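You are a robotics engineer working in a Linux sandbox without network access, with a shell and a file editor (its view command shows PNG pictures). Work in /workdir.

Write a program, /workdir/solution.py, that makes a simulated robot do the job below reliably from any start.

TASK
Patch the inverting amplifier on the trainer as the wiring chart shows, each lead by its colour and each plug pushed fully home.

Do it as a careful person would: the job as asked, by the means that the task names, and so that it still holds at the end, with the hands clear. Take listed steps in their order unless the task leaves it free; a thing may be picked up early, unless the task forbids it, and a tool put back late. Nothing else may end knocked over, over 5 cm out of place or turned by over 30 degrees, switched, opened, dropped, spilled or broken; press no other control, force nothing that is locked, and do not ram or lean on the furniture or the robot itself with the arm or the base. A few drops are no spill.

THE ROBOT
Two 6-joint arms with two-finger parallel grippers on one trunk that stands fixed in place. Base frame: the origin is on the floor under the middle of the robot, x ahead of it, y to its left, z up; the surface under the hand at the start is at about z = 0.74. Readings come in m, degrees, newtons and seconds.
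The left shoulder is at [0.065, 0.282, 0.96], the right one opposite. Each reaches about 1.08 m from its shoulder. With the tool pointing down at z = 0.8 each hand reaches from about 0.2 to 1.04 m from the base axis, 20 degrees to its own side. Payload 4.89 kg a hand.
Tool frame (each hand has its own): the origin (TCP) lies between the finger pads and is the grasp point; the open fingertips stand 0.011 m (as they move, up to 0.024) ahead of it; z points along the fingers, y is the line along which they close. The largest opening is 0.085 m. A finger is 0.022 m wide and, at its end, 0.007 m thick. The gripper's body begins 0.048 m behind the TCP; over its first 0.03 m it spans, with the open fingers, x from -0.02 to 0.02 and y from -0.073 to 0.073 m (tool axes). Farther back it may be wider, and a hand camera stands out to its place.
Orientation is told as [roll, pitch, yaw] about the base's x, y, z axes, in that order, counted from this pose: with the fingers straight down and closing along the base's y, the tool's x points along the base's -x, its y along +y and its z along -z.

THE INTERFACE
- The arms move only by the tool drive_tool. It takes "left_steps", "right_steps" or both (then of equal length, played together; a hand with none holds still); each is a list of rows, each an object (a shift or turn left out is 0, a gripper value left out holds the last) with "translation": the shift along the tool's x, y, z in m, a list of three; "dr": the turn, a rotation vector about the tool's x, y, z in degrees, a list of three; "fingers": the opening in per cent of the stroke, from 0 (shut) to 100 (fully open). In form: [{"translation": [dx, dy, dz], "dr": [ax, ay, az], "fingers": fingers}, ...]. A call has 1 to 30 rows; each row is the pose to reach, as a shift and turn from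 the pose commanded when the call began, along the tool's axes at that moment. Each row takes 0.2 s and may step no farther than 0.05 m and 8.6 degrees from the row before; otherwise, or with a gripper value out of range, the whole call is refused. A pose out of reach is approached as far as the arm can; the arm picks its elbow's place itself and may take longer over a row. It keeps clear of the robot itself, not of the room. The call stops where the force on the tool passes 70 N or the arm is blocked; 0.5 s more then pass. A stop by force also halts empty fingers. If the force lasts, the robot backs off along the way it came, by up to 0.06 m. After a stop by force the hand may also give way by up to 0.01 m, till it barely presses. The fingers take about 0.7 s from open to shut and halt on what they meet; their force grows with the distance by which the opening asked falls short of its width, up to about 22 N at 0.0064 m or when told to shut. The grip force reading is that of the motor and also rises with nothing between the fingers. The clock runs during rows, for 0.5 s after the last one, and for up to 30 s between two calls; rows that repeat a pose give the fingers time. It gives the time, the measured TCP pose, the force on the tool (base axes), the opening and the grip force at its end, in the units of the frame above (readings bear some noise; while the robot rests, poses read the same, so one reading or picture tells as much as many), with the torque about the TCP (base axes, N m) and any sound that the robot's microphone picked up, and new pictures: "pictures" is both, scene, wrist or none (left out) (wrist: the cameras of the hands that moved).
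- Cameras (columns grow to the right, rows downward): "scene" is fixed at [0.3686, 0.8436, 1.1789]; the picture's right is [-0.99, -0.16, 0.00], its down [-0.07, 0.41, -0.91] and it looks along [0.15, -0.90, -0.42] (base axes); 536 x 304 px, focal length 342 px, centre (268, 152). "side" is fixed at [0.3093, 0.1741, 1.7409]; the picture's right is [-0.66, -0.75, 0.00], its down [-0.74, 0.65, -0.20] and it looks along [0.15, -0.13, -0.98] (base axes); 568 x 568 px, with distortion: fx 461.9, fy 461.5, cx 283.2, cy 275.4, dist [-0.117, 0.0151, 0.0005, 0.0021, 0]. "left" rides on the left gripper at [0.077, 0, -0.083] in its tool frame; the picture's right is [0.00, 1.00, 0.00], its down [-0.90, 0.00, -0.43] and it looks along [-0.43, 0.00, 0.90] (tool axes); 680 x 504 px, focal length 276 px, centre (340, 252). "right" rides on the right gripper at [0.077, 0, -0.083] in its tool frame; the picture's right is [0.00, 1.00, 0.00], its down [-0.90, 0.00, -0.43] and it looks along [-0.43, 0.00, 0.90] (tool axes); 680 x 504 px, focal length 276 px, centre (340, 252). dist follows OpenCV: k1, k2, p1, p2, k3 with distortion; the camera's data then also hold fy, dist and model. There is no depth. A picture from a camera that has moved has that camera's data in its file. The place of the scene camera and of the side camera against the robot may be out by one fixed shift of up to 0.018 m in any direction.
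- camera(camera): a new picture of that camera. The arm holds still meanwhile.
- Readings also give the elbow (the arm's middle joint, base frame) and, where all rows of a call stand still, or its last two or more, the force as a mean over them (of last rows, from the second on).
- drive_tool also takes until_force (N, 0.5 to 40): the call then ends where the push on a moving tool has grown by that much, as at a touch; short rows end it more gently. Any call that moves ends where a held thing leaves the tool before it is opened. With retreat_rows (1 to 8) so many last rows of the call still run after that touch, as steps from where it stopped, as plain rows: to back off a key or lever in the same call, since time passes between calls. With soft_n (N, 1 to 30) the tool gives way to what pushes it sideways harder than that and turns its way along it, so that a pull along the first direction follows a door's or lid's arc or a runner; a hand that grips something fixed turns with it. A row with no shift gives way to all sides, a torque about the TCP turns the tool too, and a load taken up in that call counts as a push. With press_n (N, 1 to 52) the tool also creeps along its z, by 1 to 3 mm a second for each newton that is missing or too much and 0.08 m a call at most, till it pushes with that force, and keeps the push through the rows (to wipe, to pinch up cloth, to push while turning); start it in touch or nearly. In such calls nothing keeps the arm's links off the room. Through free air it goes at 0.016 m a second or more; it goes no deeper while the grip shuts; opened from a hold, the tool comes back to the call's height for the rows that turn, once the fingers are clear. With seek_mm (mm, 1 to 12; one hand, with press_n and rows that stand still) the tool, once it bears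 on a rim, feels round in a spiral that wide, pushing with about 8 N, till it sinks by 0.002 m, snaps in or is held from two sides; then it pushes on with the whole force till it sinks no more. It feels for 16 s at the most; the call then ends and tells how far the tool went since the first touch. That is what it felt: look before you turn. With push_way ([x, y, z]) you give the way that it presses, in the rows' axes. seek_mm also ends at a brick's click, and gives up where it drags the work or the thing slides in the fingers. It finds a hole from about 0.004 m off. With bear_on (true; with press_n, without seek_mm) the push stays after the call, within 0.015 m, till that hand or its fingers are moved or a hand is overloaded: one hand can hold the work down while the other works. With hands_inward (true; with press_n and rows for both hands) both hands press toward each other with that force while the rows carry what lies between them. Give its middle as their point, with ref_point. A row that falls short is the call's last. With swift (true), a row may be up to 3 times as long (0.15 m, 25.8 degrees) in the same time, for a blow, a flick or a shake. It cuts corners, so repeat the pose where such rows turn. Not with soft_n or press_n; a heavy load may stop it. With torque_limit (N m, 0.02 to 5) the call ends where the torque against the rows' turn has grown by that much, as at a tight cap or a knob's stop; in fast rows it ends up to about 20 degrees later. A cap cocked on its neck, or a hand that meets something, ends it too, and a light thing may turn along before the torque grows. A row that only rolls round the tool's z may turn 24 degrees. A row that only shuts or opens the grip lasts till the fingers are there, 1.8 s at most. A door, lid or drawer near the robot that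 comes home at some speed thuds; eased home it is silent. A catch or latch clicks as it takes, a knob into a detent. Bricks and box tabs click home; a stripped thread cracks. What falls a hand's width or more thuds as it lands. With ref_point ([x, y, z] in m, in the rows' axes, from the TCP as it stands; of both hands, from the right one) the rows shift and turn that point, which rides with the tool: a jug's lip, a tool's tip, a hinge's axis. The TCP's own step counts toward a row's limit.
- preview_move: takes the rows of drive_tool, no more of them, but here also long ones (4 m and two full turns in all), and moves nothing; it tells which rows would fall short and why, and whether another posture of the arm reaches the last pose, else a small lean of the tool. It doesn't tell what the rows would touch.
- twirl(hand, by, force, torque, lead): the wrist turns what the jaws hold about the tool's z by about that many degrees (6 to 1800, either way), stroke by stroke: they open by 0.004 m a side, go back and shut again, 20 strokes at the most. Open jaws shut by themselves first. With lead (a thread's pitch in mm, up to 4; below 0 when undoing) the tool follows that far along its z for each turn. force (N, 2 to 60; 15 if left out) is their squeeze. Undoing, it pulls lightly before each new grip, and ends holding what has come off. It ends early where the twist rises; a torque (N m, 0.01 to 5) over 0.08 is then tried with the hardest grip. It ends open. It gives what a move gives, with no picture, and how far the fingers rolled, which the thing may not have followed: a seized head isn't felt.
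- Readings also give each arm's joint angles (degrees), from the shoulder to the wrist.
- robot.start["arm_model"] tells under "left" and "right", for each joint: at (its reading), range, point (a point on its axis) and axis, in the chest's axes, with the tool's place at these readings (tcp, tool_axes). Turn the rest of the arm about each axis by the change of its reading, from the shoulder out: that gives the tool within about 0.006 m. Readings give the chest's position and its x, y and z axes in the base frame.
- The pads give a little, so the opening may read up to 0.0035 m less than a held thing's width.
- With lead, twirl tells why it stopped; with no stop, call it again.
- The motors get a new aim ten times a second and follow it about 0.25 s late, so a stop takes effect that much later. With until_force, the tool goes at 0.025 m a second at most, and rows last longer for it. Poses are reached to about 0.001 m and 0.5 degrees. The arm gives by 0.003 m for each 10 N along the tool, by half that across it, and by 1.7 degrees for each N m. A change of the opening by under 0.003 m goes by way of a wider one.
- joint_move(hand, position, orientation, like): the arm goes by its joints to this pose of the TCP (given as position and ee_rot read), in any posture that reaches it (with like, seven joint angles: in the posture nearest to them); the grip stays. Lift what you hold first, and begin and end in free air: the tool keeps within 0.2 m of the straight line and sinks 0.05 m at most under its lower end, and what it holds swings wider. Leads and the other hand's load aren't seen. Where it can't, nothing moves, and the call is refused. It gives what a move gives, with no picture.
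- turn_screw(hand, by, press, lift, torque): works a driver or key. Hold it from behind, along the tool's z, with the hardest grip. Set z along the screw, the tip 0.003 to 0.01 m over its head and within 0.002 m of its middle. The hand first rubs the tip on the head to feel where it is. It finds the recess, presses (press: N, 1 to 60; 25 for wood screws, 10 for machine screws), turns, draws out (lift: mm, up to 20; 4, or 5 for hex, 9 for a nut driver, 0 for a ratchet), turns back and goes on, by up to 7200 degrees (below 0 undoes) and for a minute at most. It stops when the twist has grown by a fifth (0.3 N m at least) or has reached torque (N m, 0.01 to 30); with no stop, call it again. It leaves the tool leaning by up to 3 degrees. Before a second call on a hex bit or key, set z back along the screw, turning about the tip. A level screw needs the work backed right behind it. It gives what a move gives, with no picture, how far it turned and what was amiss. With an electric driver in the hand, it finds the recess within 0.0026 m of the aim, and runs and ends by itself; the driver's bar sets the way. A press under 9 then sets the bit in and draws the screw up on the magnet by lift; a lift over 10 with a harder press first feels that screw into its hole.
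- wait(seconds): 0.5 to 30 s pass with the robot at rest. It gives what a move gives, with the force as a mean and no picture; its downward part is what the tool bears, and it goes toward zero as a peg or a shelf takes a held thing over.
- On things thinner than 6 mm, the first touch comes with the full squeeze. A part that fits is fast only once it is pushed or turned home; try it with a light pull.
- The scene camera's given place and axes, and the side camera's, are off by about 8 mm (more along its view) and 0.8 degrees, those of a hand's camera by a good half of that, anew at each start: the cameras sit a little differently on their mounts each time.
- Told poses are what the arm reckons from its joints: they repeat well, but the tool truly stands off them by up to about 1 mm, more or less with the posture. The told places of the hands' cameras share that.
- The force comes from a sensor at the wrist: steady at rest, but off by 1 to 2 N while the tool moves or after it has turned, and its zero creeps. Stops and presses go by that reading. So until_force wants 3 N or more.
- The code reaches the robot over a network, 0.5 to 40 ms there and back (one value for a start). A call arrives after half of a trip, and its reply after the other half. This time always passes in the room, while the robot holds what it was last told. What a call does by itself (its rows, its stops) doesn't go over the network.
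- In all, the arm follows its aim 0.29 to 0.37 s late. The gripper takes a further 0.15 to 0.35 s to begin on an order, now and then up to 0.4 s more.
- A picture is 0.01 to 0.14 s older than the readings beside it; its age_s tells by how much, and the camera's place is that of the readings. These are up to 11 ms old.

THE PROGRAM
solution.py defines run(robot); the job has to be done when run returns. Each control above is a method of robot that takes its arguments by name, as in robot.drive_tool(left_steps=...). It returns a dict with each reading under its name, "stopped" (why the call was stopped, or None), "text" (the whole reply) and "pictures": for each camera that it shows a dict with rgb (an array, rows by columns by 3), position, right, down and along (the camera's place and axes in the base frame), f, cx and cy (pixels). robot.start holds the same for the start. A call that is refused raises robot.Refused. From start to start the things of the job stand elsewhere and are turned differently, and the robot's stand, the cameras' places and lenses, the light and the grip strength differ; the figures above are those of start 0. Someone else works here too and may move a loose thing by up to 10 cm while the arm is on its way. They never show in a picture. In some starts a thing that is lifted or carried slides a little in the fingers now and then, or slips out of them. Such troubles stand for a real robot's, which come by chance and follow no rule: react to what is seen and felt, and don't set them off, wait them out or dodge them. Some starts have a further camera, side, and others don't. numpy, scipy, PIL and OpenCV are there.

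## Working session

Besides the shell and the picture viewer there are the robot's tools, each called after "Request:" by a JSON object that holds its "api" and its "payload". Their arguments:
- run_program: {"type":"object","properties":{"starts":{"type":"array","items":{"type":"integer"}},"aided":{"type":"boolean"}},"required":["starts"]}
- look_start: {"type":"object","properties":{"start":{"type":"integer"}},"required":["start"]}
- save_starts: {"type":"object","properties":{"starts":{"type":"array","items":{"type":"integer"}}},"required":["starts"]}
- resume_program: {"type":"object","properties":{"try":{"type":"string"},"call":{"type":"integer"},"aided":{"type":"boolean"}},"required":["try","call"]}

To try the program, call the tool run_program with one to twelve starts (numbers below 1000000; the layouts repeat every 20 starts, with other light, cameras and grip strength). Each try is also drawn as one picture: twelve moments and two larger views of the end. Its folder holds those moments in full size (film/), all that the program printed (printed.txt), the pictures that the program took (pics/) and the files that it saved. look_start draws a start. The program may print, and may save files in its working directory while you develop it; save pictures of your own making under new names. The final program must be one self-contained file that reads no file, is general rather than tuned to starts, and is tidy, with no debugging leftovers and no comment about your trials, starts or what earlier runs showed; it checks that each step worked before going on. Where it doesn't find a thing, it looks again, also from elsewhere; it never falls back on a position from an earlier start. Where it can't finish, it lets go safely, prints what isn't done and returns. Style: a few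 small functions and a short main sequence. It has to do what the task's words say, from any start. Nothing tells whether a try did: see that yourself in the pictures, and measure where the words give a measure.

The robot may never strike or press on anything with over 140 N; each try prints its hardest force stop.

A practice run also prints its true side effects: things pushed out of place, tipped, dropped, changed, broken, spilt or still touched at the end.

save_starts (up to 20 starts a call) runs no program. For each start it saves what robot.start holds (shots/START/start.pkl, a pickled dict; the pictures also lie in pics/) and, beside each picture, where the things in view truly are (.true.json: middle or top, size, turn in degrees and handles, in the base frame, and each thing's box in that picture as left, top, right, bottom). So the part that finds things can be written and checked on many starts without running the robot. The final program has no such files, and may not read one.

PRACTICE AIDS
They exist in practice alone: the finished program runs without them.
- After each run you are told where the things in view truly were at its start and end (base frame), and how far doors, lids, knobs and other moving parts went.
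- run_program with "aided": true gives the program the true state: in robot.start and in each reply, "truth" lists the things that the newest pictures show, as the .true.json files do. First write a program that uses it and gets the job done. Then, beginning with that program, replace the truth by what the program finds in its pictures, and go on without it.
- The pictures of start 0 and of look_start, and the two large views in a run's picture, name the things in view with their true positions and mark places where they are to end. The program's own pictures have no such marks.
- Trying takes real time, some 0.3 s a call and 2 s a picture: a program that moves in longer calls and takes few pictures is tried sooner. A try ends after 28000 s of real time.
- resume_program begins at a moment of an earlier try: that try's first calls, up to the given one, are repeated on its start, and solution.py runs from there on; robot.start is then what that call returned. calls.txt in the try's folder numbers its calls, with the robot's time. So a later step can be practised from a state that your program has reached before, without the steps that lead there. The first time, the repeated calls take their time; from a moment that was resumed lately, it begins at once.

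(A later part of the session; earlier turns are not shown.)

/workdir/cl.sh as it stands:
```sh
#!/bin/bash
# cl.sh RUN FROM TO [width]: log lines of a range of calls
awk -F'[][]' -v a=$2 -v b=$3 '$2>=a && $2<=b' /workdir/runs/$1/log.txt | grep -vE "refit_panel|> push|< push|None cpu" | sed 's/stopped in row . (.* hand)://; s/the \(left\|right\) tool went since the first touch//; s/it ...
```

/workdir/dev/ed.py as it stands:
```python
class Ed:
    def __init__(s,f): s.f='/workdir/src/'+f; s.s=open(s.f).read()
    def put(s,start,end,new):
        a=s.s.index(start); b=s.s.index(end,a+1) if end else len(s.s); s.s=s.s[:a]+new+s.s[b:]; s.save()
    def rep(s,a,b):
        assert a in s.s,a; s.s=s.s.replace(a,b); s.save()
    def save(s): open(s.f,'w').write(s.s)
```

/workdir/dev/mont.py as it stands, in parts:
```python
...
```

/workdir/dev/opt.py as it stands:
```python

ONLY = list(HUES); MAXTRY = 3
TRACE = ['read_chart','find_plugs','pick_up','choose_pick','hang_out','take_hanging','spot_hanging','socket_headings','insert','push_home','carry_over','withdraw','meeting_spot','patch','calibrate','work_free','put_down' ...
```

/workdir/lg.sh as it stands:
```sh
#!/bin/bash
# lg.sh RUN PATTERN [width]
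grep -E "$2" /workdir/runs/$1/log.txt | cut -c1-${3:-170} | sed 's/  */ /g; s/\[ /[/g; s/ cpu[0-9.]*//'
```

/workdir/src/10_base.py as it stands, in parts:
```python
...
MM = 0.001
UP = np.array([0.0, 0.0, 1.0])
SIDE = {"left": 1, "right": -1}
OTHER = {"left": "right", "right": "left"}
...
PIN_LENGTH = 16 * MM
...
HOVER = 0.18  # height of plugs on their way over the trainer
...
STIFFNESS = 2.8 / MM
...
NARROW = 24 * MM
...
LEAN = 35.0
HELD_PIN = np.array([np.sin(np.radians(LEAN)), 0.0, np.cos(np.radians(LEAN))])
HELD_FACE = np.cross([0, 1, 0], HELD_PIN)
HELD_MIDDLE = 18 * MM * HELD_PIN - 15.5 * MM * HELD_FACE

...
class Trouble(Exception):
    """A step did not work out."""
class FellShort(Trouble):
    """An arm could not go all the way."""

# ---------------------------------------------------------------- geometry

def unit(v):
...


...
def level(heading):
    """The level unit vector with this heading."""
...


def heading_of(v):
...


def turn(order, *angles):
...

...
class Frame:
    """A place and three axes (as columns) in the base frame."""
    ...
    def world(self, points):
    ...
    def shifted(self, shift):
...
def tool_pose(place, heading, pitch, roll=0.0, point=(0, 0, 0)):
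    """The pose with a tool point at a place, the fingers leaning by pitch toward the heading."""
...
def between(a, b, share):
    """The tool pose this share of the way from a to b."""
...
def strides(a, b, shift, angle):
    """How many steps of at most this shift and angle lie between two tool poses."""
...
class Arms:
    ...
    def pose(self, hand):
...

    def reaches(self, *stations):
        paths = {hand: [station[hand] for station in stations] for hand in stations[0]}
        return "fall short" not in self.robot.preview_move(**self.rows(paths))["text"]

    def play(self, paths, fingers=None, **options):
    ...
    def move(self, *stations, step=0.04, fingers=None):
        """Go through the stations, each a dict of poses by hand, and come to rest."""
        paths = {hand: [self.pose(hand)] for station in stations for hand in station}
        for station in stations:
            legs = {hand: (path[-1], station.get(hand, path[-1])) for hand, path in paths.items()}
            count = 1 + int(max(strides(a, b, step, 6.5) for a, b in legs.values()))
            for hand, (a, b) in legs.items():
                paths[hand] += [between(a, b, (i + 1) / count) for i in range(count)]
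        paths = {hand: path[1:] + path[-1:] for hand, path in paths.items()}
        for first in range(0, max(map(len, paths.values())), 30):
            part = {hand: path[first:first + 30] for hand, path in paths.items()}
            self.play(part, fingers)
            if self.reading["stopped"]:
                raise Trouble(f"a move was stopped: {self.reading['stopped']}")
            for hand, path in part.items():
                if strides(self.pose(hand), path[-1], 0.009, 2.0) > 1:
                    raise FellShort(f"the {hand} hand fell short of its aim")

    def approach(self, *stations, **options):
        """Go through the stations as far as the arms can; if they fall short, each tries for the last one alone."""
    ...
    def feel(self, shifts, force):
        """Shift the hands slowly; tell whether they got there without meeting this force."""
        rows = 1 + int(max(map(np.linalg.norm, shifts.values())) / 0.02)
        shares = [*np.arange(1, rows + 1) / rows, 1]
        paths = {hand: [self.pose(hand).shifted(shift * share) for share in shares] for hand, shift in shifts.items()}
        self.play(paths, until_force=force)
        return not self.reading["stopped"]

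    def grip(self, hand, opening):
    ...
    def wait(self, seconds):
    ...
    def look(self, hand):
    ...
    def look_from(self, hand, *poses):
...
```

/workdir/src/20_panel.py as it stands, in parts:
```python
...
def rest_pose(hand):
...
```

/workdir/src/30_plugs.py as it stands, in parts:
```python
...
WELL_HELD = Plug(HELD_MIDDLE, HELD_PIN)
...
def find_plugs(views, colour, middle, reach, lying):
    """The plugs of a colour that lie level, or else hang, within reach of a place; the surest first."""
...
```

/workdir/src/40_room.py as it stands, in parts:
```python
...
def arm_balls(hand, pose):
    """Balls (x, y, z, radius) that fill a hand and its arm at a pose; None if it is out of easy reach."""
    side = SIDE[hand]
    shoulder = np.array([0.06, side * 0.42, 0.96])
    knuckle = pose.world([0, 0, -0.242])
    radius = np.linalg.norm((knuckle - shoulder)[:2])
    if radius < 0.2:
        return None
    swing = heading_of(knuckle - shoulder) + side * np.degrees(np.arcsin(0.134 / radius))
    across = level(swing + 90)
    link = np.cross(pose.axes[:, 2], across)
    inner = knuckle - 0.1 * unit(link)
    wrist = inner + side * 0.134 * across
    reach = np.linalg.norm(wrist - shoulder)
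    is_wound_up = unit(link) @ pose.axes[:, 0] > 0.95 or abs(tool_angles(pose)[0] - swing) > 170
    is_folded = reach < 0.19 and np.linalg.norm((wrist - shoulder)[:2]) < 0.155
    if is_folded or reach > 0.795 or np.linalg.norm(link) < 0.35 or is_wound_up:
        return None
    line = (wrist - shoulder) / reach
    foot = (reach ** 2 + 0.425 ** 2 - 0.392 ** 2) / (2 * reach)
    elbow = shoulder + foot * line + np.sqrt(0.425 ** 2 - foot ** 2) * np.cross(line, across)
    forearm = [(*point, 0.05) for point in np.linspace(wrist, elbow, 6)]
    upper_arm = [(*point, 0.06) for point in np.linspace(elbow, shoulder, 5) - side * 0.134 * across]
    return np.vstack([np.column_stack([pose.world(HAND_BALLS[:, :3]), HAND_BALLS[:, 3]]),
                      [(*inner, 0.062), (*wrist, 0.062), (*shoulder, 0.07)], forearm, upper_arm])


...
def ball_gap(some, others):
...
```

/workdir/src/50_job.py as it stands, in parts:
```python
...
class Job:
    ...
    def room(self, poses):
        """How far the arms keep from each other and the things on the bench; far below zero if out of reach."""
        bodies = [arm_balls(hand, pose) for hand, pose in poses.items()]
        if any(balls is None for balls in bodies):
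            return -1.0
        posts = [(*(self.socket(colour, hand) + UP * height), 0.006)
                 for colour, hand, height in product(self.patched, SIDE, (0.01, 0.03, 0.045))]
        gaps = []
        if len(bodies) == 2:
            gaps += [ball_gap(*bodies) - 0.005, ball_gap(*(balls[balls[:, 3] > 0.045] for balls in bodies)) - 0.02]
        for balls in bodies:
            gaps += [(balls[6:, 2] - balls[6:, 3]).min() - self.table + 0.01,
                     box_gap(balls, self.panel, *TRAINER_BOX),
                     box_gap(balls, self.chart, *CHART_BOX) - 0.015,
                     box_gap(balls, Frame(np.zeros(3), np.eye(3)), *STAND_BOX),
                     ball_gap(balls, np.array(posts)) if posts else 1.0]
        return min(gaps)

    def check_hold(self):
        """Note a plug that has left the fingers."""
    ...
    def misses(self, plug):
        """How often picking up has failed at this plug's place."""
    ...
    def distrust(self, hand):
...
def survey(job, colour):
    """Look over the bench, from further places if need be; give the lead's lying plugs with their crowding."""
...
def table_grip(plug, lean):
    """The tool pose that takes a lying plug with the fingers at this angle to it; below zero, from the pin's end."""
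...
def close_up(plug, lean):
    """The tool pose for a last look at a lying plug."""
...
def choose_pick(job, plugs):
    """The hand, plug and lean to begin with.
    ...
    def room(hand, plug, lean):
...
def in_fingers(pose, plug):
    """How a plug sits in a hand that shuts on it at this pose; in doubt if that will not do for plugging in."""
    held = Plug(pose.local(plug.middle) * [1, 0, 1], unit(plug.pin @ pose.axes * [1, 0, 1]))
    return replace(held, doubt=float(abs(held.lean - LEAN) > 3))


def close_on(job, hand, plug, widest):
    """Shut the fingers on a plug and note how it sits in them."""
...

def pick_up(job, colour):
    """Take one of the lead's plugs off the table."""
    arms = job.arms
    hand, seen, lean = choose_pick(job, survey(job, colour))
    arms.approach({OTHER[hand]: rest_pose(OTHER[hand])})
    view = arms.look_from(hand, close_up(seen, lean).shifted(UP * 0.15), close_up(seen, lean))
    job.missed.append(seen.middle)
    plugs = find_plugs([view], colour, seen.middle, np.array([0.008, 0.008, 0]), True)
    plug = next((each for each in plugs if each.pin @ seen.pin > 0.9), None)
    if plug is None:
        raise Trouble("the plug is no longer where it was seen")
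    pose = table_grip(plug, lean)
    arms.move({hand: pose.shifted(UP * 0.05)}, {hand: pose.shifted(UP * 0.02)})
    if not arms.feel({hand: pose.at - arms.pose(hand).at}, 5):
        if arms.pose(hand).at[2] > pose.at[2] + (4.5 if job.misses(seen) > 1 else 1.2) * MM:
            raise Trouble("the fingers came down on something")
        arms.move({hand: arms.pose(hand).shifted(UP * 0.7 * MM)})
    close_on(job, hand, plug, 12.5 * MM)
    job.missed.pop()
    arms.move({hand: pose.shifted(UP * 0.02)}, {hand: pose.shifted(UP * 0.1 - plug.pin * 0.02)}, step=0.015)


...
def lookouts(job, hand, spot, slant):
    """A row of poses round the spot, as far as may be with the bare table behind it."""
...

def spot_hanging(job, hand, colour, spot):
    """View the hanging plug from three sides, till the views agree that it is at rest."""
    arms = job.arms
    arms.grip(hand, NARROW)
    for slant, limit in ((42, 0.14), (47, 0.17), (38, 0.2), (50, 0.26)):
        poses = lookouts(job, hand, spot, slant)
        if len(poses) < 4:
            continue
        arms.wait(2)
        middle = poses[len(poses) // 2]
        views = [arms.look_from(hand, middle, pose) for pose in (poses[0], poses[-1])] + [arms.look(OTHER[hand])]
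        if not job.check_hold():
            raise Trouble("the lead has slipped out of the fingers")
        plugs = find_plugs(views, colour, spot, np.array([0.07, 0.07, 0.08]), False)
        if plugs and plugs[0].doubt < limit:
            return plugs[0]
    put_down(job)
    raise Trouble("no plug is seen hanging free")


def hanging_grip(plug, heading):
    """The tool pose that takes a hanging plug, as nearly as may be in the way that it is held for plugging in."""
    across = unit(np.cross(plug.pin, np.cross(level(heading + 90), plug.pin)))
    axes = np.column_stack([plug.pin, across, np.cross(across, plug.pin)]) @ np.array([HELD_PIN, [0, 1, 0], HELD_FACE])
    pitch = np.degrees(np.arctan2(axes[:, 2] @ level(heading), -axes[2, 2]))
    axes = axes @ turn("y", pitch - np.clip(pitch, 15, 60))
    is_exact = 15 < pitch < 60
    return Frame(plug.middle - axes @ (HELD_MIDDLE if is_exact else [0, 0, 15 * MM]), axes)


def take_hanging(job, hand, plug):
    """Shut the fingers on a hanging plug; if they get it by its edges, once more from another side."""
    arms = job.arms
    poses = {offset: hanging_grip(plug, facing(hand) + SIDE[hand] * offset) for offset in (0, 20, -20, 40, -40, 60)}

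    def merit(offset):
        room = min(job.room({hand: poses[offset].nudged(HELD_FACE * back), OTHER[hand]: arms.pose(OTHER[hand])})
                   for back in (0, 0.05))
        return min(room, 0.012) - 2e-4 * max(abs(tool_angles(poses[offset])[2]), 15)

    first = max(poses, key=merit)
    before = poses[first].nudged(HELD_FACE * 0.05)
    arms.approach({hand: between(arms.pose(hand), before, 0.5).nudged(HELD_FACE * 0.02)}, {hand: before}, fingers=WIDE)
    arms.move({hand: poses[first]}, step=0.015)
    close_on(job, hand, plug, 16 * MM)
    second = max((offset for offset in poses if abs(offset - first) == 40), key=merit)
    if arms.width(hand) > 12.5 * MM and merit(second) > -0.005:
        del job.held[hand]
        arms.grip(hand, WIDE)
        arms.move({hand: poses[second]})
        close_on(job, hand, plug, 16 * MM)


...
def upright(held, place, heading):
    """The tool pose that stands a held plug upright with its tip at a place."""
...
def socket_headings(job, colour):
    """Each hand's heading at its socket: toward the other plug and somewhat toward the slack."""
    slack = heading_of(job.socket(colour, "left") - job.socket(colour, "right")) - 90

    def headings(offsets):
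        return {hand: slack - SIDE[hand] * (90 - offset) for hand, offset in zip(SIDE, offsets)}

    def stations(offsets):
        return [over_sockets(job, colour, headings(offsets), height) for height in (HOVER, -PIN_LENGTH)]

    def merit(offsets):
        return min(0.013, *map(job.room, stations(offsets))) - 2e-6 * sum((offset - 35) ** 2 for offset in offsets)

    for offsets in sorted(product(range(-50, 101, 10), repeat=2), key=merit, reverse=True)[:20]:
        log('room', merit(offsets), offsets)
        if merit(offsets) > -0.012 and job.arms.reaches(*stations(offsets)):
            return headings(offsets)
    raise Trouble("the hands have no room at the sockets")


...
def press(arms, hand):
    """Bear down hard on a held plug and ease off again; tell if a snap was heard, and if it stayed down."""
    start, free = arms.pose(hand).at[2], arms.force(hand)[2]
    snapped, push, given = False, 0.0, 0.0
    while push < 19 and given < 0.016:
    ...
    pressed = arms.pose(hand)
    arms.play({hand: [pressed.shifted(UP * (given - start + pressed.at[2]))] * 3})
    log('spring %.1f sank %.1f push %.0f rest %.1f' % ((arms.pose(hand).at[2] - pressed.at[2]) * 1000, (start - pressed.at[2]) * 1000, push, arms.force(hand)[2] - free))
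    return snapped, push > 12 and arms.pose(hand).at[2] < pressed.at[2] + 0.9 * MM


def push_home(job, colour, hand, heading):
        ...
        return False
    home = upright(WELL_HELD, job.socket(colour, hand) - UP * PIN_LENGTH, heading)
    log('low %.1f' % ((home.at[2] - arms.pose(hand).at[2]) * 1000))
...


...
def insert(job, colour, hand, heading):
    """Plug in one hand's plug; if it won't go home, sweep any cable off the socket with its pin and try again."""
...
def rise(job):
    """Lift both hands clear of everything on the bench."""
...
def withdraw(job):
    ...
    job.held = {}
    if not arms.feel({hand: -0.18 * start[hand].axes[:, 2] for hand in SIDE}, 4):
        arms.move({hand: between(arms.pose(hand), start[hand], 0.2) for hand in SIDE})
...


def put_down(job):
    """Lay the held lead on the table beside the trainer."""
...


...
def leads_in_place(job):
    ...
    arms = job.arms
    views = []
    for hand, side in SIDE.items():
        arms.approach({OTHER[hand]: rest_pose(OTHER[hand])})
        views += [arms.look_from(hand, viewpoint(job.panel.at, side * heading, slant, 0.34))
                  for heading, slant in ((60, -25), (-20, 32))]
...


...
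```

```bash
cd /workdir && ./cl.sh 019_start30 170 171 600 | grep -o "{'left hand.*"; ./cl.sh 019_start30 148 152 200 | grep -E "room|socket_h"; ./cl.sh 019_start34 300 335 330 | grep -vE "> (find|meet|choo|take|sock|carry)|pic|< (meet|find)" | sed "s/out of reach, approached as far as the arm can//"| head -50; echo; grep -h -o "[a-z]* hand out of reach[^;]*" runs/019*/log.txt | sed 's/row [0-9]*//g; s/out of reach, approached as far as the arm can//; s/rows[0-9, ]*//' | sort | uniq -c
```

```text
{'left hand out of reach, approached as far as the arm can': "row 1 (row 1: the arm would meet the robot's body; short by 0.01 m and 0.0 degrees)"}
{'left hand out of reach, approached as far as the arm can': "row 1 (row 1: the arm would meet the robot's body; short by 0.017 m and 0.0 degrees)"}
[150] > socket_headings [., black]
[150] room 0.0113 (50, 10)
[151] < socket_headings {left: -1.694, right: 118.3} cpu0.4
[300] t654 r [0.3683, -0.1993, 1.1007] F[-3.0, -1.4, 1.5] w0.0237 
[302] t657 r [0.3888, -0.2789, 1.101] F[-5.7, -2.1, 2.6] w0.0237 
[304] < spot_hanging P([ 0.4322 -0.2248 0.948 ] [-0.07 0.315 -0.947] d0.05) cpu0.8
[305] t660 r [0.4221, -0.2927, 0.9454] F[-7.9, -2.9, 2.3] w0.0448 
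[306] t662 r [0.4311, -0.2453, 0.9604] F[-7.3, -3.1, 2.5] w0.0448 
[307] t664 r [0.4311, -0.2454, 0.9604] F[-7.5, -3.0, 2.5] w0.0112 
[307] room 0.0121 (50, 50)
[308] INHAND right new ax/lat/face [ 4.4 0. -6.9]
[308] < socket_headings {left: -85.58, right: -5.583} cpu0.8
[309] t670 l [0.3661, 0.1359, 1.0176] F[0.0, 0.0, 0.8] w0.0112 | r [0.2793, 0.0504, 1.0172] F[-3.8, -1.3, 1.5] w0.0112 
[311] SHAPE green [57. 3. 26.] top 42
[312] t677 l [0.3673, 0.1362, 0.8613] F[0.0, 0.5, 0.3] w0.0108 | r [0.2778, 0.0487, 0.8622] F[0.4, 0.4, 0.3] w0.0108 {'until_force': 8} 
[312] > insert [., green, left, -85.58]
[315] t679 l [0.3676, 0.1362, 0.8408] F[0.1, 0.2, 0.2] w0.0108 
[316] t685 l [0.3673, 0.135, 0.8203] F[0.3, -0.7, 0.7] w0.0108 {'press_n': 16, 'seek_mm': 6} sank {'': [-0.0003, -0.0011, -0.0159], 'heard': 'snap'}
[317] t686 l [0.3673, 0.1354, 0.82] F[-3.8, 1.4, 26.8] w0.0108 
[318] t687 l [0.3673, 0.135, 0.8202] F[0.4, -1.1, 0.7] w0.0108 
[318] spring 0.2 sank 0.3 push 26 rest 0.0
[318] low 0.8
[318] > insert [., green, right, -5.583]
[321] t689 r [0.2773, 0.0496, 0.8416] F[0.3, -0.1, 1.3] w0.0108 
[322] t709 r [0.2777, 0.0477, 0.8155] F[-0.6, -0.6, 14.4] w0.0108 {'press_n': 16, 'seek_mm': 6} {'': [-0.0001, -0.002, -0.0258]}
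[322] INHAND right CHANGE ax/lat/face [ -5.4 0.3 -13.9]
[323] t710 r [0.2773, 0.0477, 0.8153] F[-2.1, -5.0, 35.0] w0.0108 
[324] t711 r [0.2776, 0.0477, 0.8155] F[0.1, -1.1, 14.3] w0.0108 
[324] spring 0.2 sank 0.2 push 21 rest -0.1
[325] t714 r [0.2784, 0.0467, 0.855] F[-0.5, 0.0, -0.1] w0.0108 {'until_force': 30} 
[328] t720 r [0.2916, 0.0497, 0.8381] F[-0.2, -0.2, 0.2] w0.0108 
[329] t721 r [0.2784, 0.0493, 0.8419] F[0.0, 0.2, 0.5] w0.0108 
[330] t740 r [0.2731, 0.0454, 0.8162] F[3.0, -3.1, 8.5] w0.0108 {'press_n': 16, 'seek_mm': 6} {'': [-0.0047, -0.0041, -0.0017]}
[331] t742 r [0.2728, 0.0454, 0.816] F[1.7, -9.9, 33.0] w0.0108 
[332] t743 r [0.273, 0.0455, 0.8161] F[3.6, -4.7, 11.3] w0.0108 
[332] spring 0.1 sank 0.2 push 24 rest 2.8
[333] t746 r [0.2718, 0.0458, 0.8575] F[-0.2, -0.4, -0.2] w0.0108 {'until_force': 30} 
[333] ! insert Trouble('a plug does not go home')
[333] ! patch Trouble('a plug does not go home')
[333] TROUBLE green a plug does not go home
[334] t753 l [0.367, 0.1352, 0.9896] F[0.0, 0.4, -0.7] w0.0108 | r [0.2718, 0.0456, 0.9904] F[-0.2, -0.2, -0.6] w0.0108 {'until_force': 20} {'heard': 'pop'}
[334] INHAND right new ax/lat/face [ -6.8 -0.2 -14.6]
[334] > patch [., green]
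[334] > hang_out [., left, [0.4348 0.2256 0.93 ]]
[335] t759 l [0.4259, 0.2801, 1.2188] F[0.2, -0.1, -0.8] w0.0108 | r [0.4319, 0.2098, 0.9732] F[-4.2, -1.1, 1.8] w0.0108 

     11 left hand ': " (: the arm would meet the robot's body
      2 left hand ': ' (: joint 3 at its end (1 is at the shoulder)
      5 left hand ': ' (: the arm would meet the other arm
      4 right hand ': ' (: the arm would meet the other arm
```

```bash
cd /workdir && ./cl.sh 019_start34 335 415 200 | grep -E "INHAND|< spot_h|hang_out \[|w0.01[0-9]* *$" | grep -v "| r" | head -50; echo; ./cl.sh 019_start33 356 420 200 | grep -E "INHAND|< spot_h|hang_out \[" | head -30;  ./cl.sh 019_start34 299 360 200 | grep pic | tr '\n' ' '
```

```text
[336] INHAND right CHANGE ax/lat/face [ 1.1 2.1 -13.4]
[344] < spot_hanging P([0.434 0.237 0.9539] [-0.093 0.639 -0.763] d0.07) cpu1.3
[347] t781 r [0.4345, 0.2242, 0.9611] F[-4.8, -1.5, 1.0] w0.0144 
[350] t786 r [0.4375, 0.2247, 0.9615] F[-4.8, -0.6, 1.0] w0.0112 
[350] > hang_out [., left, [0.4348 0.2256 0.93 ]]
[351] INHAND right new ax/lat/face [ 1.7 -0. -1.3]
[352] INHAND right CHANGE ax/lat/face [ 1.8 -3.5 -7.8]
[360] < spot_hanging P([0.4346 0.2354 0.9507] [-0.076 0.592 -0.802] d0.08) cpu1.0
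[363] t811 r [0.4347, 0.2218, 0.958] F[-4.7, -1.1, 0.5] w0.0144 
[366] t817 r [0.4376, 0.2233, 0.9585] F[-6.0, -1.6, 1.0] w0.0112 
[366] > hang_out [., left, [0.4348 0.2256 0.93 ]]
[367] INHAND right new ax/lat/face [ 2.1 -0.1 -1.1]
[368] INHAND right CHANGE ax/lat/face [ 5.1 2.2 -8.8]
[376] < spot_hanging P([0.4334 0.2344 0.9496] [-0.064 0.57 -0.819] d0.09) cpu1.7
[379] t843 r [0.4338, 0.2212, 0.957] F[-4.7, -1.2, 1.1] w0.0144 
[382] t848 r [0.4368, 0.2222, 0.9574] F[-5.5, -0.6, 1.4] w0.0112 
[382] > hang_out [., left, [0.4348 0.2256 0.93 ]]
[383] INHAND right new ax/lat/face [ 1.2 0.3 -1.3]
[384] INHAND right CHANGE ax/lat/face [ 4.3 2.7 -9.1]
[392] < spot_hanging P([0.4334 0.2343 0.9487] [-0.044 0.548 -0.835] d0.09) cpu1.7
[395] t874 r [0.4324, 0.2213, 0.9564] F[-4.8, -1.5, 0.9] w0.0144 
[398] t880 r [0.4372, 0.222, 0.9558] F[-6.0, -0.8, 1.1] w0.0112 
[398] > hang_out [., left, [0.4348 0.2256 0.93 ]]
[399] INHAND right new ax/lat/face [ 1.1 0. -1.7]
[400] INHAND right CHANGE ax/lat/face [ 5.1 3.3 -9.3]
[408] < spot_hanging P([0.4322 0.2347 0.9493] [-0.037 0.537 -0.843] d0.10) cpu0.9
[411] t905 r [0.4323, 0.2213, 0.9562] F[-4.5, -1.3, 0.3] w0.0144 
[414] t911 r [0.436, 0.2229, 0.9561] F[-5.2, -1.6, 1.2] w0.0112 
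[415] INHAND right new ax/lat/face [ 0.1 -0. -0.5]
[415] > hang_out [., left, [0.4348 0.2256 0.93 ]]

[357] INHAND left CHANGE ax/lat/face [-0.8 0.9 -7.3]
[357] INHAND right CHANGE ax/lat/face [ 1.3 -1. -1.8]
[365] < spot_hanging P([0.4598 0.2832 0.9561] [-0.292 -0.524 -0.8 ] d0.05) cpu1.7
[368] > hang_out [., right, [0.457 0.2892 0.9303]]
[369] INHAND left new ax/lat/face [ 0.6 -0.2 1.5]
[370] INHAND left CHANGE ax/lat/face [ 2.6 1.2 -7.8]
[378] < spot_hanging P([0.4594 0.2823 0.9537] [-0.276 -0.519 -0.809] d0.05) cpu1.2
[381] > hang_out [., right, [0.457 0.2892 0.9303]]
[382] INHAND left new ax/lat/face [ 1. -0.1 1. ]
[383] INHAND left CHANGE ax/lat/face [ 4. 0.5 -7.2]
[391] < spot_hanging P([0.4585 0.2818 0.9518] [-0.269 -0.51 -0.817] d0.04) cpu1.6
[394] > hang_out [., right, [0.457 0.2892 0.9303]]
[395] INHAND left new ax/lat/face [-0.2 0.3 -0.1]
[396] INHAND left CHANGE ax/lat/face [ 3.7 -0.1 -8.2]
[404] < spot_hanging P([0.4588 0.2812 0.9518] [-0.263 -0.507 -0.821] d0.04) cpu1.2
[407] > hang_out [., right, [0.457 0.2892 0.9303]]
[408] INHAND left new ax/lat/face [ 0.2 -0.1 -0.2]
[409] INHAND left CHANGE ax/lat/face [ 4.2 0.5 -8.5]
[417] < spot_hanging P([0.4591 0.2814 0.951 ] [-0.258 -0.5 -0.827] d0.04) cpu2.4
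[301] pic 87 right [303] pic 88 right [304] pic 89 left [310] pic 90 left [311] pic 91 right [313] pic 92 left [314] pic 93 right [319] pic 94 left [320] pic 95 right [326] pic 96 left [327] pic 97 right [341] pic 98 right [343] pic 99 right [344] pic 100 left [357] pic 101 right [359] pic 102 right [360] pic 103 left 
```

```bash
cd /workdir && cat > dev/r1.py <<'E'
import sys; sys.path.insert(0,'dev')
from tools import *
def info(hand,pose):
    side=SIDE[hand]; shoulder=np.array([0.06,side*0.42,0.96]); knuckle=pose.world([0,0,-0.242]); radius=np.linalg.norm((knuckle-shoulder)[:2])
    swing=heading_of(knuckle-shoulder)+side*np.degrees(np.arcsin(0.134/radius)); across=level(swing+90); link=np.cross(pose.axes[:,2],across); inner=knuckle-0.1*unit(link); wrist=inner+side*0.134*across
    print('knuckle',knuckle,'inner',inner,'wrist',wrist,'radius %.3f reach %.3f hor %.3f link %.2f swing %.0f'%(radius,np.linalg.norm(wrist-shoulder),np.linalg.norm((wrist-shoulder)[:2]),np.linalg.norm(link),swing))
info('left',tool_pose([0.4278,0.2724,0.8282],-1.7,35))
info('left',tool_pose([0.4327,0.2724,0.8218],-1.7,35))
info('left',tool_pose([0.3313,0.1278,0.815],-75.7,35))
E
python dev/r1.py; grep -h "meet the other arm" runs/019*/log.txt | cut -c1-200; grep -l "meet the other arm" runs/019*/log.txt
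```

```text
knuckle [0.2891 0.2765 1.0264] inner [0.2072 0.2799 0.9691] wrist [0.2127 0.4138 0.9691] radius 0.270 reach 0.153 hor 0.153 link 1.00 swing -2
knuckle [0.294  0.2765 1.02  ] inner [0.2121 0.2798 0.9627] wrist [0.2175 0.4137 0.9627] radius 0.274 reach 0.158 hor 0.158 link 1.00 swing -2
knuckle [0.297  0.2623 1.0132] inner [0.2002 0.2717 0.9901] wrist [0.2132 0.4051 0.9901] radius 0.285 reach 0.157 hor 0.154 link 0.84 swing -6
[353]   drive t755 l [0.3805, 0.3847, 0.9265] F[0.0, 0.1, 0.0] w0.0241 | r [0.2957, 0.1885, 0.9295] F[0.0, -0.7, -0.1] w0.0241 {'until_force': 4}  {'left hand out of reach, approached as far as the ar
[354]   drive t755 l [0.3805, 0.3847, 0.9265] F[0.0, 0.0, 0.2] w0.0241 | r [0.2953, 0.1881, 0.9295] F[0.1, 0.2, 0.2] w0.0241 {'until_force': 4} stopped in row 1 (left hand): the arm was blocked (arm n
[355]   drive t756 l [0.3806, 0.3849, 0.9287] F[0.1, -0.1, -0.1] w0.0241 {'until_force': 4}  {'left hand out of reach, approached as far as the arm can': 'row 1 (row 1: the arm would meet the other ar
[356]   drive t757 r [0.2953, 0.1878, 0.9304] F[0.1, -0.2, 0.5] w0.0241 {'until_force': 4}  {'right hand out of reach, approached as far as the arm can': 'row 1 (row 1: the arm would meet the other ar
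[367]   drive t797 l [0.3584, 0.3313, 0.9313] F[0.0, -0.2, -0.2] w0.0239 | r [0.2677, 0.1461, 0.9407] F[0.1, 0.4, -0.5] w0.0239 {'until_force': 4}  {'left hand out of reach, approached as far as the a
[368]   drive t798 l [0.3585, 0.3315, 0.9404] F[0.0, 0.5, 0.4] w0.0239 | r [0.2674, 0.146, 0.9478] F[-0.1, 0.0, 0.4] w0.0239 {'until_force': 4}  {'left hand out of reach, approached as far as the arm 
runs/019_start30/log.txt
runs/019_start36/log.txt
```

```bash
cd /workdir && ./lg.sh 019_start30 "< socket_h" | tail -1; ./cl.sh 019_start30 352 362 700 | sed "s/out of reach, approached as far as the arm can//g" | grep -v pic; ./lg.sh 019_start36 "< socket_h" | tail -1; ./cl.sh 019_start36 366 372 700 | sed "s/out of reach, approached as far as the arm can//g" | grep -v pic
```

```text
[334] < socket_headings {left: -81.58, right: -1.584}
[352] t749 l [0.3921, 0.3052, 0.8198] F[0.0, -0.1, -0.1] w0.0241 | r [0.375, 0.1862, 0.8225] F[-0.7, 0.7, -0.4] w0.0241 
[353] t755 l [0.3805, 0.3847, 0.9265] F[0.0, 0.1, 0.0] w0.0241 | r [0.2957, 0.1885, 0.9295] F[0.0, -0.7, -0.1] w0.0241 {'until_force': 4} {'left hand ': 'row 8 (row 8: the arm would meet the other arm; short by 0.01 m and 0.0 degrees)', 'right hand ': 'row 8 (row 8: the arm would meet the other arm; short by 0.01 m and 0.0 degrees)'}
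[354] t755 l [0.3805, 0.3847, 0.9265] F[0.0, 0.0, 0.2] w0.0241 | r [0.2953, 0.1881, 0.9295] F[0.1, 0.2, 0.2] w0.0241 {'until_force': 4} the arm was blocked (arm near the other arm) {'left hand ': 'row 1 (row 1: the arm would meet the other arm; short by 0.009 m and 0.0 degrees)', 'right hand ': 'row 1 (row 1: the arm would meet the other arm; short by 0.009 m and 0.0 degrees)', 'stops so far': 1}
[354] > work_free [., left]
[355] t756 l [0.3806, 0.3849, 0.9287] F[0.1, -0.1, -0.1] w0.0241 {'until_force': 4} {'left hand ': 'row 1 (row 1: the arm would meet the other arm; short by 0.014 m and 0.0 degrees)', 'stops so far': 1}
[355] > work_free [., right]
[356] t757 r [0.2953, 0.1878, 0.9304] F[0.1, -0.2, 0.5] w0.0241 {'until_force': 4} {'right hand ': 'row 1 (row 1: the arm would meet the other arm; short by 0.014 m and 0.0 degrees)', 'stops so far': 1}
[357] t762 r [0.5502, -0.5201, 1.1499] F[0.2, 0.1, 1.1] w0.0241 {'stops so far': 1}
[358] t768 l [0.5513, 0.2961, 0.9862] F[-3.4, -3.6, -6.6] w0.0241 {'stops so far': 1}
[360] t772 l [0.3986, 0.1841, 1.0314] F[-1.0, -1.6, -2.5] w0.0241 {'stops so far': 1}
[362] t775 l [0.5518, 0.5198, 1.1494] F[-1.7, -2.3, -4.2] w0.0241 {'stops so far': 1}
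[347] < socket_headings {left: -77.54, right: -7.54}
[366] t791 l [0.3765, 0.2499, 0.8197] F[-0.3, -0.3, -0.2] w0.0239 | r [0.3496, 0.1343, 0.823] F[-0.1, -0.5, -0.1] w0.0239 
[367] t797 l [0.3584, 0.3313, 0.9313] F[0.0, -0.2, -0.2] w0.0239 | r [0.2677, 0.1461, 0.9407] F[0.1, 0.4, -0.5] w0.0239 {'until_force': 4} {'left hand ': 'row 8 (row 8: the arm would meet the other arm; short by 0.005 m and 0.0 degrees)'}
[368] t798 l [0.3585, 0.3315, 0.9404] F[0.0, 0.5, 0.4] w0.0239 | r [0.2674, 0.146, 0.9478] F[-0.1, 0.0, 0.4] w0.0239 {'until_force': 4} {'left hand ': 'row 1 (row 1: the arm would meet the other arm; short by 0.011 m and 0.0 degrees)', 'right hand ': 'row 1 (row 1: the arm would meet the other arm; short by 0.009 m and 0.0 degrees)'}
[369] t803 r [0.5506, -0.5203, 1.1507] F[0.7, -1.4, 1.3] w0.0239 
[370] t809 l [0.5243, 0.2343, 0.9866] F[-4.6, -0.5, 8.1] w0.0239 
[372] t813 l [0.371, 0.1227, 1.0312] F[-1.0, 0.3, 3.6] w0.0239 
```

```bash
cd /workdir && python - <<'E'
import sys; sys.path.insert(0,'dev')
from ed import Ed
e=Ed('10_base.py')
e.rep("HELD_MIDDLE = 18 * MM * HELD_PIN - 15.5 * MM * HELD_FACE","HELD_MIDDLE = np.array([0.0, 0.0, 22 * MM])")
e.rep('''        self.play(paths, until_force=force)
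        return not self.reading["stopped"]
''','''        self.play(paths, until_force=force)
        return not self.reading["stopped"] and self.has_reached(paths)
''')
e.rep('''            for hand, path in part.items():
                if strides(self.pose(hand), path[-1], 0.009, 2.0) > 1:
                    raise FellShort(f"the {hand} hand fell short of its aim")
''','''            if not self.has_reached(part):
                raise FellShort("a hand fell short of its aim")
''')
e.rep('''    def reaches(self, *stations):''','''    def has_reached(self, paths):
        return all(strides(self.pose(hand), path[-1], 0.009, 2.0) < 1 for hand, path in paths.items())

    def can_reach(self, *stations):''')
e=Ed('40_room.py')
e.rep('''    is_folded = reach < 0.19 and np.linalg.norm((wrist - shoulder)[:2]) < 0.155
''','''    is_folded = reach < 0.19 and np.linalg.norm((wrist - shoulder)[:2]) < 0.155
''')
e.rep('''[(*inner, 0.062), (*wrist, 0.062), (*shoulder, 0.07)], forearm, upper_arm])
''','''forearm, upper_arm, [(*inner, 0.062), (*wrist, 0.062), (*shoulder, 0.07)]])


def fold_gap(balls):
    """How much nearer an arm's wrist may come to its own shoulder."""
    return ball_gap(balls[-2:-1], balls[-1:]) - 0.027
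''')
e=Ed('50_job.py')
e.rep('''            gaps += [(balls[6:, 2] - balls[6:, 3]).min() - self.table + 0.01,
''','''            gaps += [fold_gap(balls),
                     (balls[6:, 2] - balls[6:, 3]).min() - self.table + 0.01,
''')
e.rep("return replace(held, doubt=float(abs(held.lean - LEAN) > 3))","return replace(held, doubt=float(not 12 < held.lean < 45))")
e.put('def pick_up','# ------','''def straddle(job, hand, pose, pin, leeway):
    """Bring the open fingers down round a lying plug; tell if they had to sweep something aside for that."""
    arms = job.arms
    arms.move({hand: pose.shifted(UP * 0.05)})
    for ahead in (0, 0.04, -0.04):
        landing = pose.shifted(pin * ahead)
        if ahead and job.room({hand: landing}) < 0:
            continue
        arms.move({hand: landing.shifted(UP * 0.02)})
        if not arms.feel({hand: landing.at - arms.pose(hand).at}, 5):
            if arms.pose(hand).at[2] > pose.at[2] + leeway:
                arms.move({hand: landing.shifted(UP * 0.02)})
                continue
            arms.move({hand: arms.pose(hand).shifted(UP * 0.7 * MM)})
        if not ahead or arms.feel({hand: -pin * ahead}, 6):
            return bool(ahead)
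        arms.move({hand: arms.pose(hand).shifted(UP * 0.02)})
    raise Trouble("the fingers came down on something")


def pick_up(job, colour):
    """Take one of the lead's plugs off the table."""
    arms = job.arms
    hand, seen, lean = choose_pick(job, survey(job, colour))
    arms.approach({OTHER[hand]: rest_pose(OTHER[hand])})
    view = arms.look_from(hand, close_up(seen, lean).shifted(UP * 0.15), close_up(seen, lean))
    job.missed.append(seen.middle)
    plugs = find_plugs([view], colour, seen.middle, np.array([0.008, 0.008, 0]), True)
    plug = next((each for each in plugs if each.pin @ seen.pin > 0.9), None)
    if plug is None:
        raise Trouble("the plug is no longer where it was seen")
    pose = table_grip(plug, lean)
    has_swept = straddle(job, hand, pose, plug.pin, (4.5 if job.misses(seen) > 1 else 1.2) * MM)
    close_on(job, hand, plug, 12.5 * MM)
    if has_swept:
        job.distrust(hand)
    job.missed.pop()
    arms.move({hand: pose.shifted(UP * 0.02)}, {hand: pose.shifted(UP * 0.1 - plug.pin * 0.02)}, step=0.015)


''')
e.put('def spot_hanging','def take_hanging','''def spot_hanging(job, hand, colour, spot):
    """View the hanging plug from three sides, till it is found twice in the same place."""
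    arms = job.arms
    arms.grip(hand, NARROW)
    for slant, limit, swing in ((42, 0.15, 3), (47, 0.18, 3), (38, 0.22, 4), (50, 0.26, 5), (42, 0.26, 10)):
        poses = lookouts(job, hand, spot, slant)
        if len(poses) < 4:
            continue
        arms.wait(4)
        views = [arms.look(OTHER[hand]),
                 *(arms.look_from(hand, poses[len(poses) // 2], poses[end]) for end in (-1, 0, -1)),
                 arms.look(OTHER[hand])]
        if not job.check_hold():
            raise Trouble("the lead has slipped out of the fingers")
        early, late = (find_plugs(some, colour, spot, np.full(3, 0.08), False) for some in (views[:3], views[2:]))
        if early and late and late[0].doubt < limit and np.linalg.norm(late[0].middle - early[0].middle) < swing * MM:
            return late[0]
    put_down(job)
    raise Trouble("no plug is seen hanging free")


def hanging_grip(plug, heading):
    """The tool pose that takes a hanging plug, as nearly as may be in the way that it is held for plugging in."""
    across = unit(np.cross(plug.pin, np.cross(level(heading + 90), plug.pin)))
    axes = np.column_stack([plug.pin, across, np.cross(across, plug.pin)]) @ np.array([HELD_PIN, [0, 1, 0], HELD_FACE])
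    pitch = np.degrees(np.arctan2(axes[:, 2] @ level(heading), -axes[2, 2]))
    axes = axes @ turn("y", pitch - np.clip(pitch, 0, 70))
    return Frame(plug.middle - axes @ HELD_MIDDLE, axes)


''')
e.rep("for height in (HOVER, -PIN_LENGTH)]\n\n    def merit","for height in (HOVER, -PIN_LENGTH - give)]\n\n    def merit")
e.rep("def stations(offsets):","def stations(offsets, give=0.0):")
e.rep("job.arms.reaches(*stations(offsets))","job.arms.can_reach(*stations(offsets, 0.014))")
e.rep('''    arms.play({hand: [pressed.shifted(UP * (given - start + pressed.at[2]))] * 3})
''','''    arms.play({hand: [pressed.shifted(UP * min(given - start + pressed.at[2], 1.15 * push / STIFFNESS))] * 3})
''')
e.rep("home = upright(WELL_HELD, job.socket","home = upright(replace(job.held[hand], middle=HELD_MIDDLE), job.socket")
e.put('    if not arms.feel({hand: -0.18 * start','def put_down','''    for steepness in sorted(product((0, 1, 99), repeat=2), key=sum):
        shifts = {hand: 0.18 * unit(UP * steep - start[hand].axes[:, 2]) for hand, steep in zip(SIDE, steepness)}
        if arms.can_reach(*({hand: start[hand].shifted(shifts[hand] + UP * up) for hand in SIDE} for up in (0, 0.03))):
            break
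    if not arms.feel(shifts, 4):
        arms.move({hand: between(arms.pose(hand), start[hand], 0.2) for hand in SIDE})
    rise(job)


''')
e.rep('''    views = []
    for hand, side in SIDE.items():
        arms.approach({OTHER''','''    views = []
    rise(job)
    for hand, side in SIDE.items():
        arms.approach({OTHER''')
E
sed -i 's/def reaches/def can_reach/' dev/plan.py; sed -i "s/'take_standing'\]/'take_standing','straddle']/" dev/opt.py; python dev/plan.py; ./build.sh dev/opt.py
```

```text
18 [0.58 0.12] yel:(-59,-9;14)
17 [0.44 0.04] pur:r90[  3 -30] yel:(-77,-17;14)
16 [0.44 0.1 ] gre:r70[  3 -30] yel:(-78,-18;13)
15 [0.61 0.14] yel:(-67,-17;14)
14 [0.37 0.08] pur:r90[  6 -30] gre:r70[  6 -30] yel:(-108,82;3)
13 [ 0.43 -0.01] yel:(-86,-6;17)
12 [0.53 0.15] yel:(-64,-14;14)
11 [ 0.6  -0.02] yel:(-58,-8;14)
10 [0.47 0.15] yel:(-81,-11;17)
7 [ 0.64 -0.02] pur:r70[  0 -27] yel:(-56,-6;14)
8 [0.38 0.09] pur:r90[  6 -30] yel:l-55[ 3 30](-104,-4;10)
2 [0.5  0.04] pur:r90[  3 -30] yel:l-70[ 3 30](-66,-16;14)
19 [ 0.41 -0.03] pur:l-90[  3 -15] gre:r90[  3 -30] yel:l-70[ 3 30](-80,-10;17)
1 [0.42 0.13] pur:r70[  3 -30] yel:(-87,73;3)
9 [0.54 0.11] yel:(-65,-15;14)
6 [0.61 0.13] yel:(-59,-9;14)
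4 [0.48 0.12] pur:r70[  3 -30] yel:(-76,-6;17)
3 [0.5 0.1] blu:l70[ 3 27] yel:(-65,-15;14)
5 [0.56 0.02] yel:(-60,-10;14)
0 [0.49 0.04] yel:(-65,-5;17)
```

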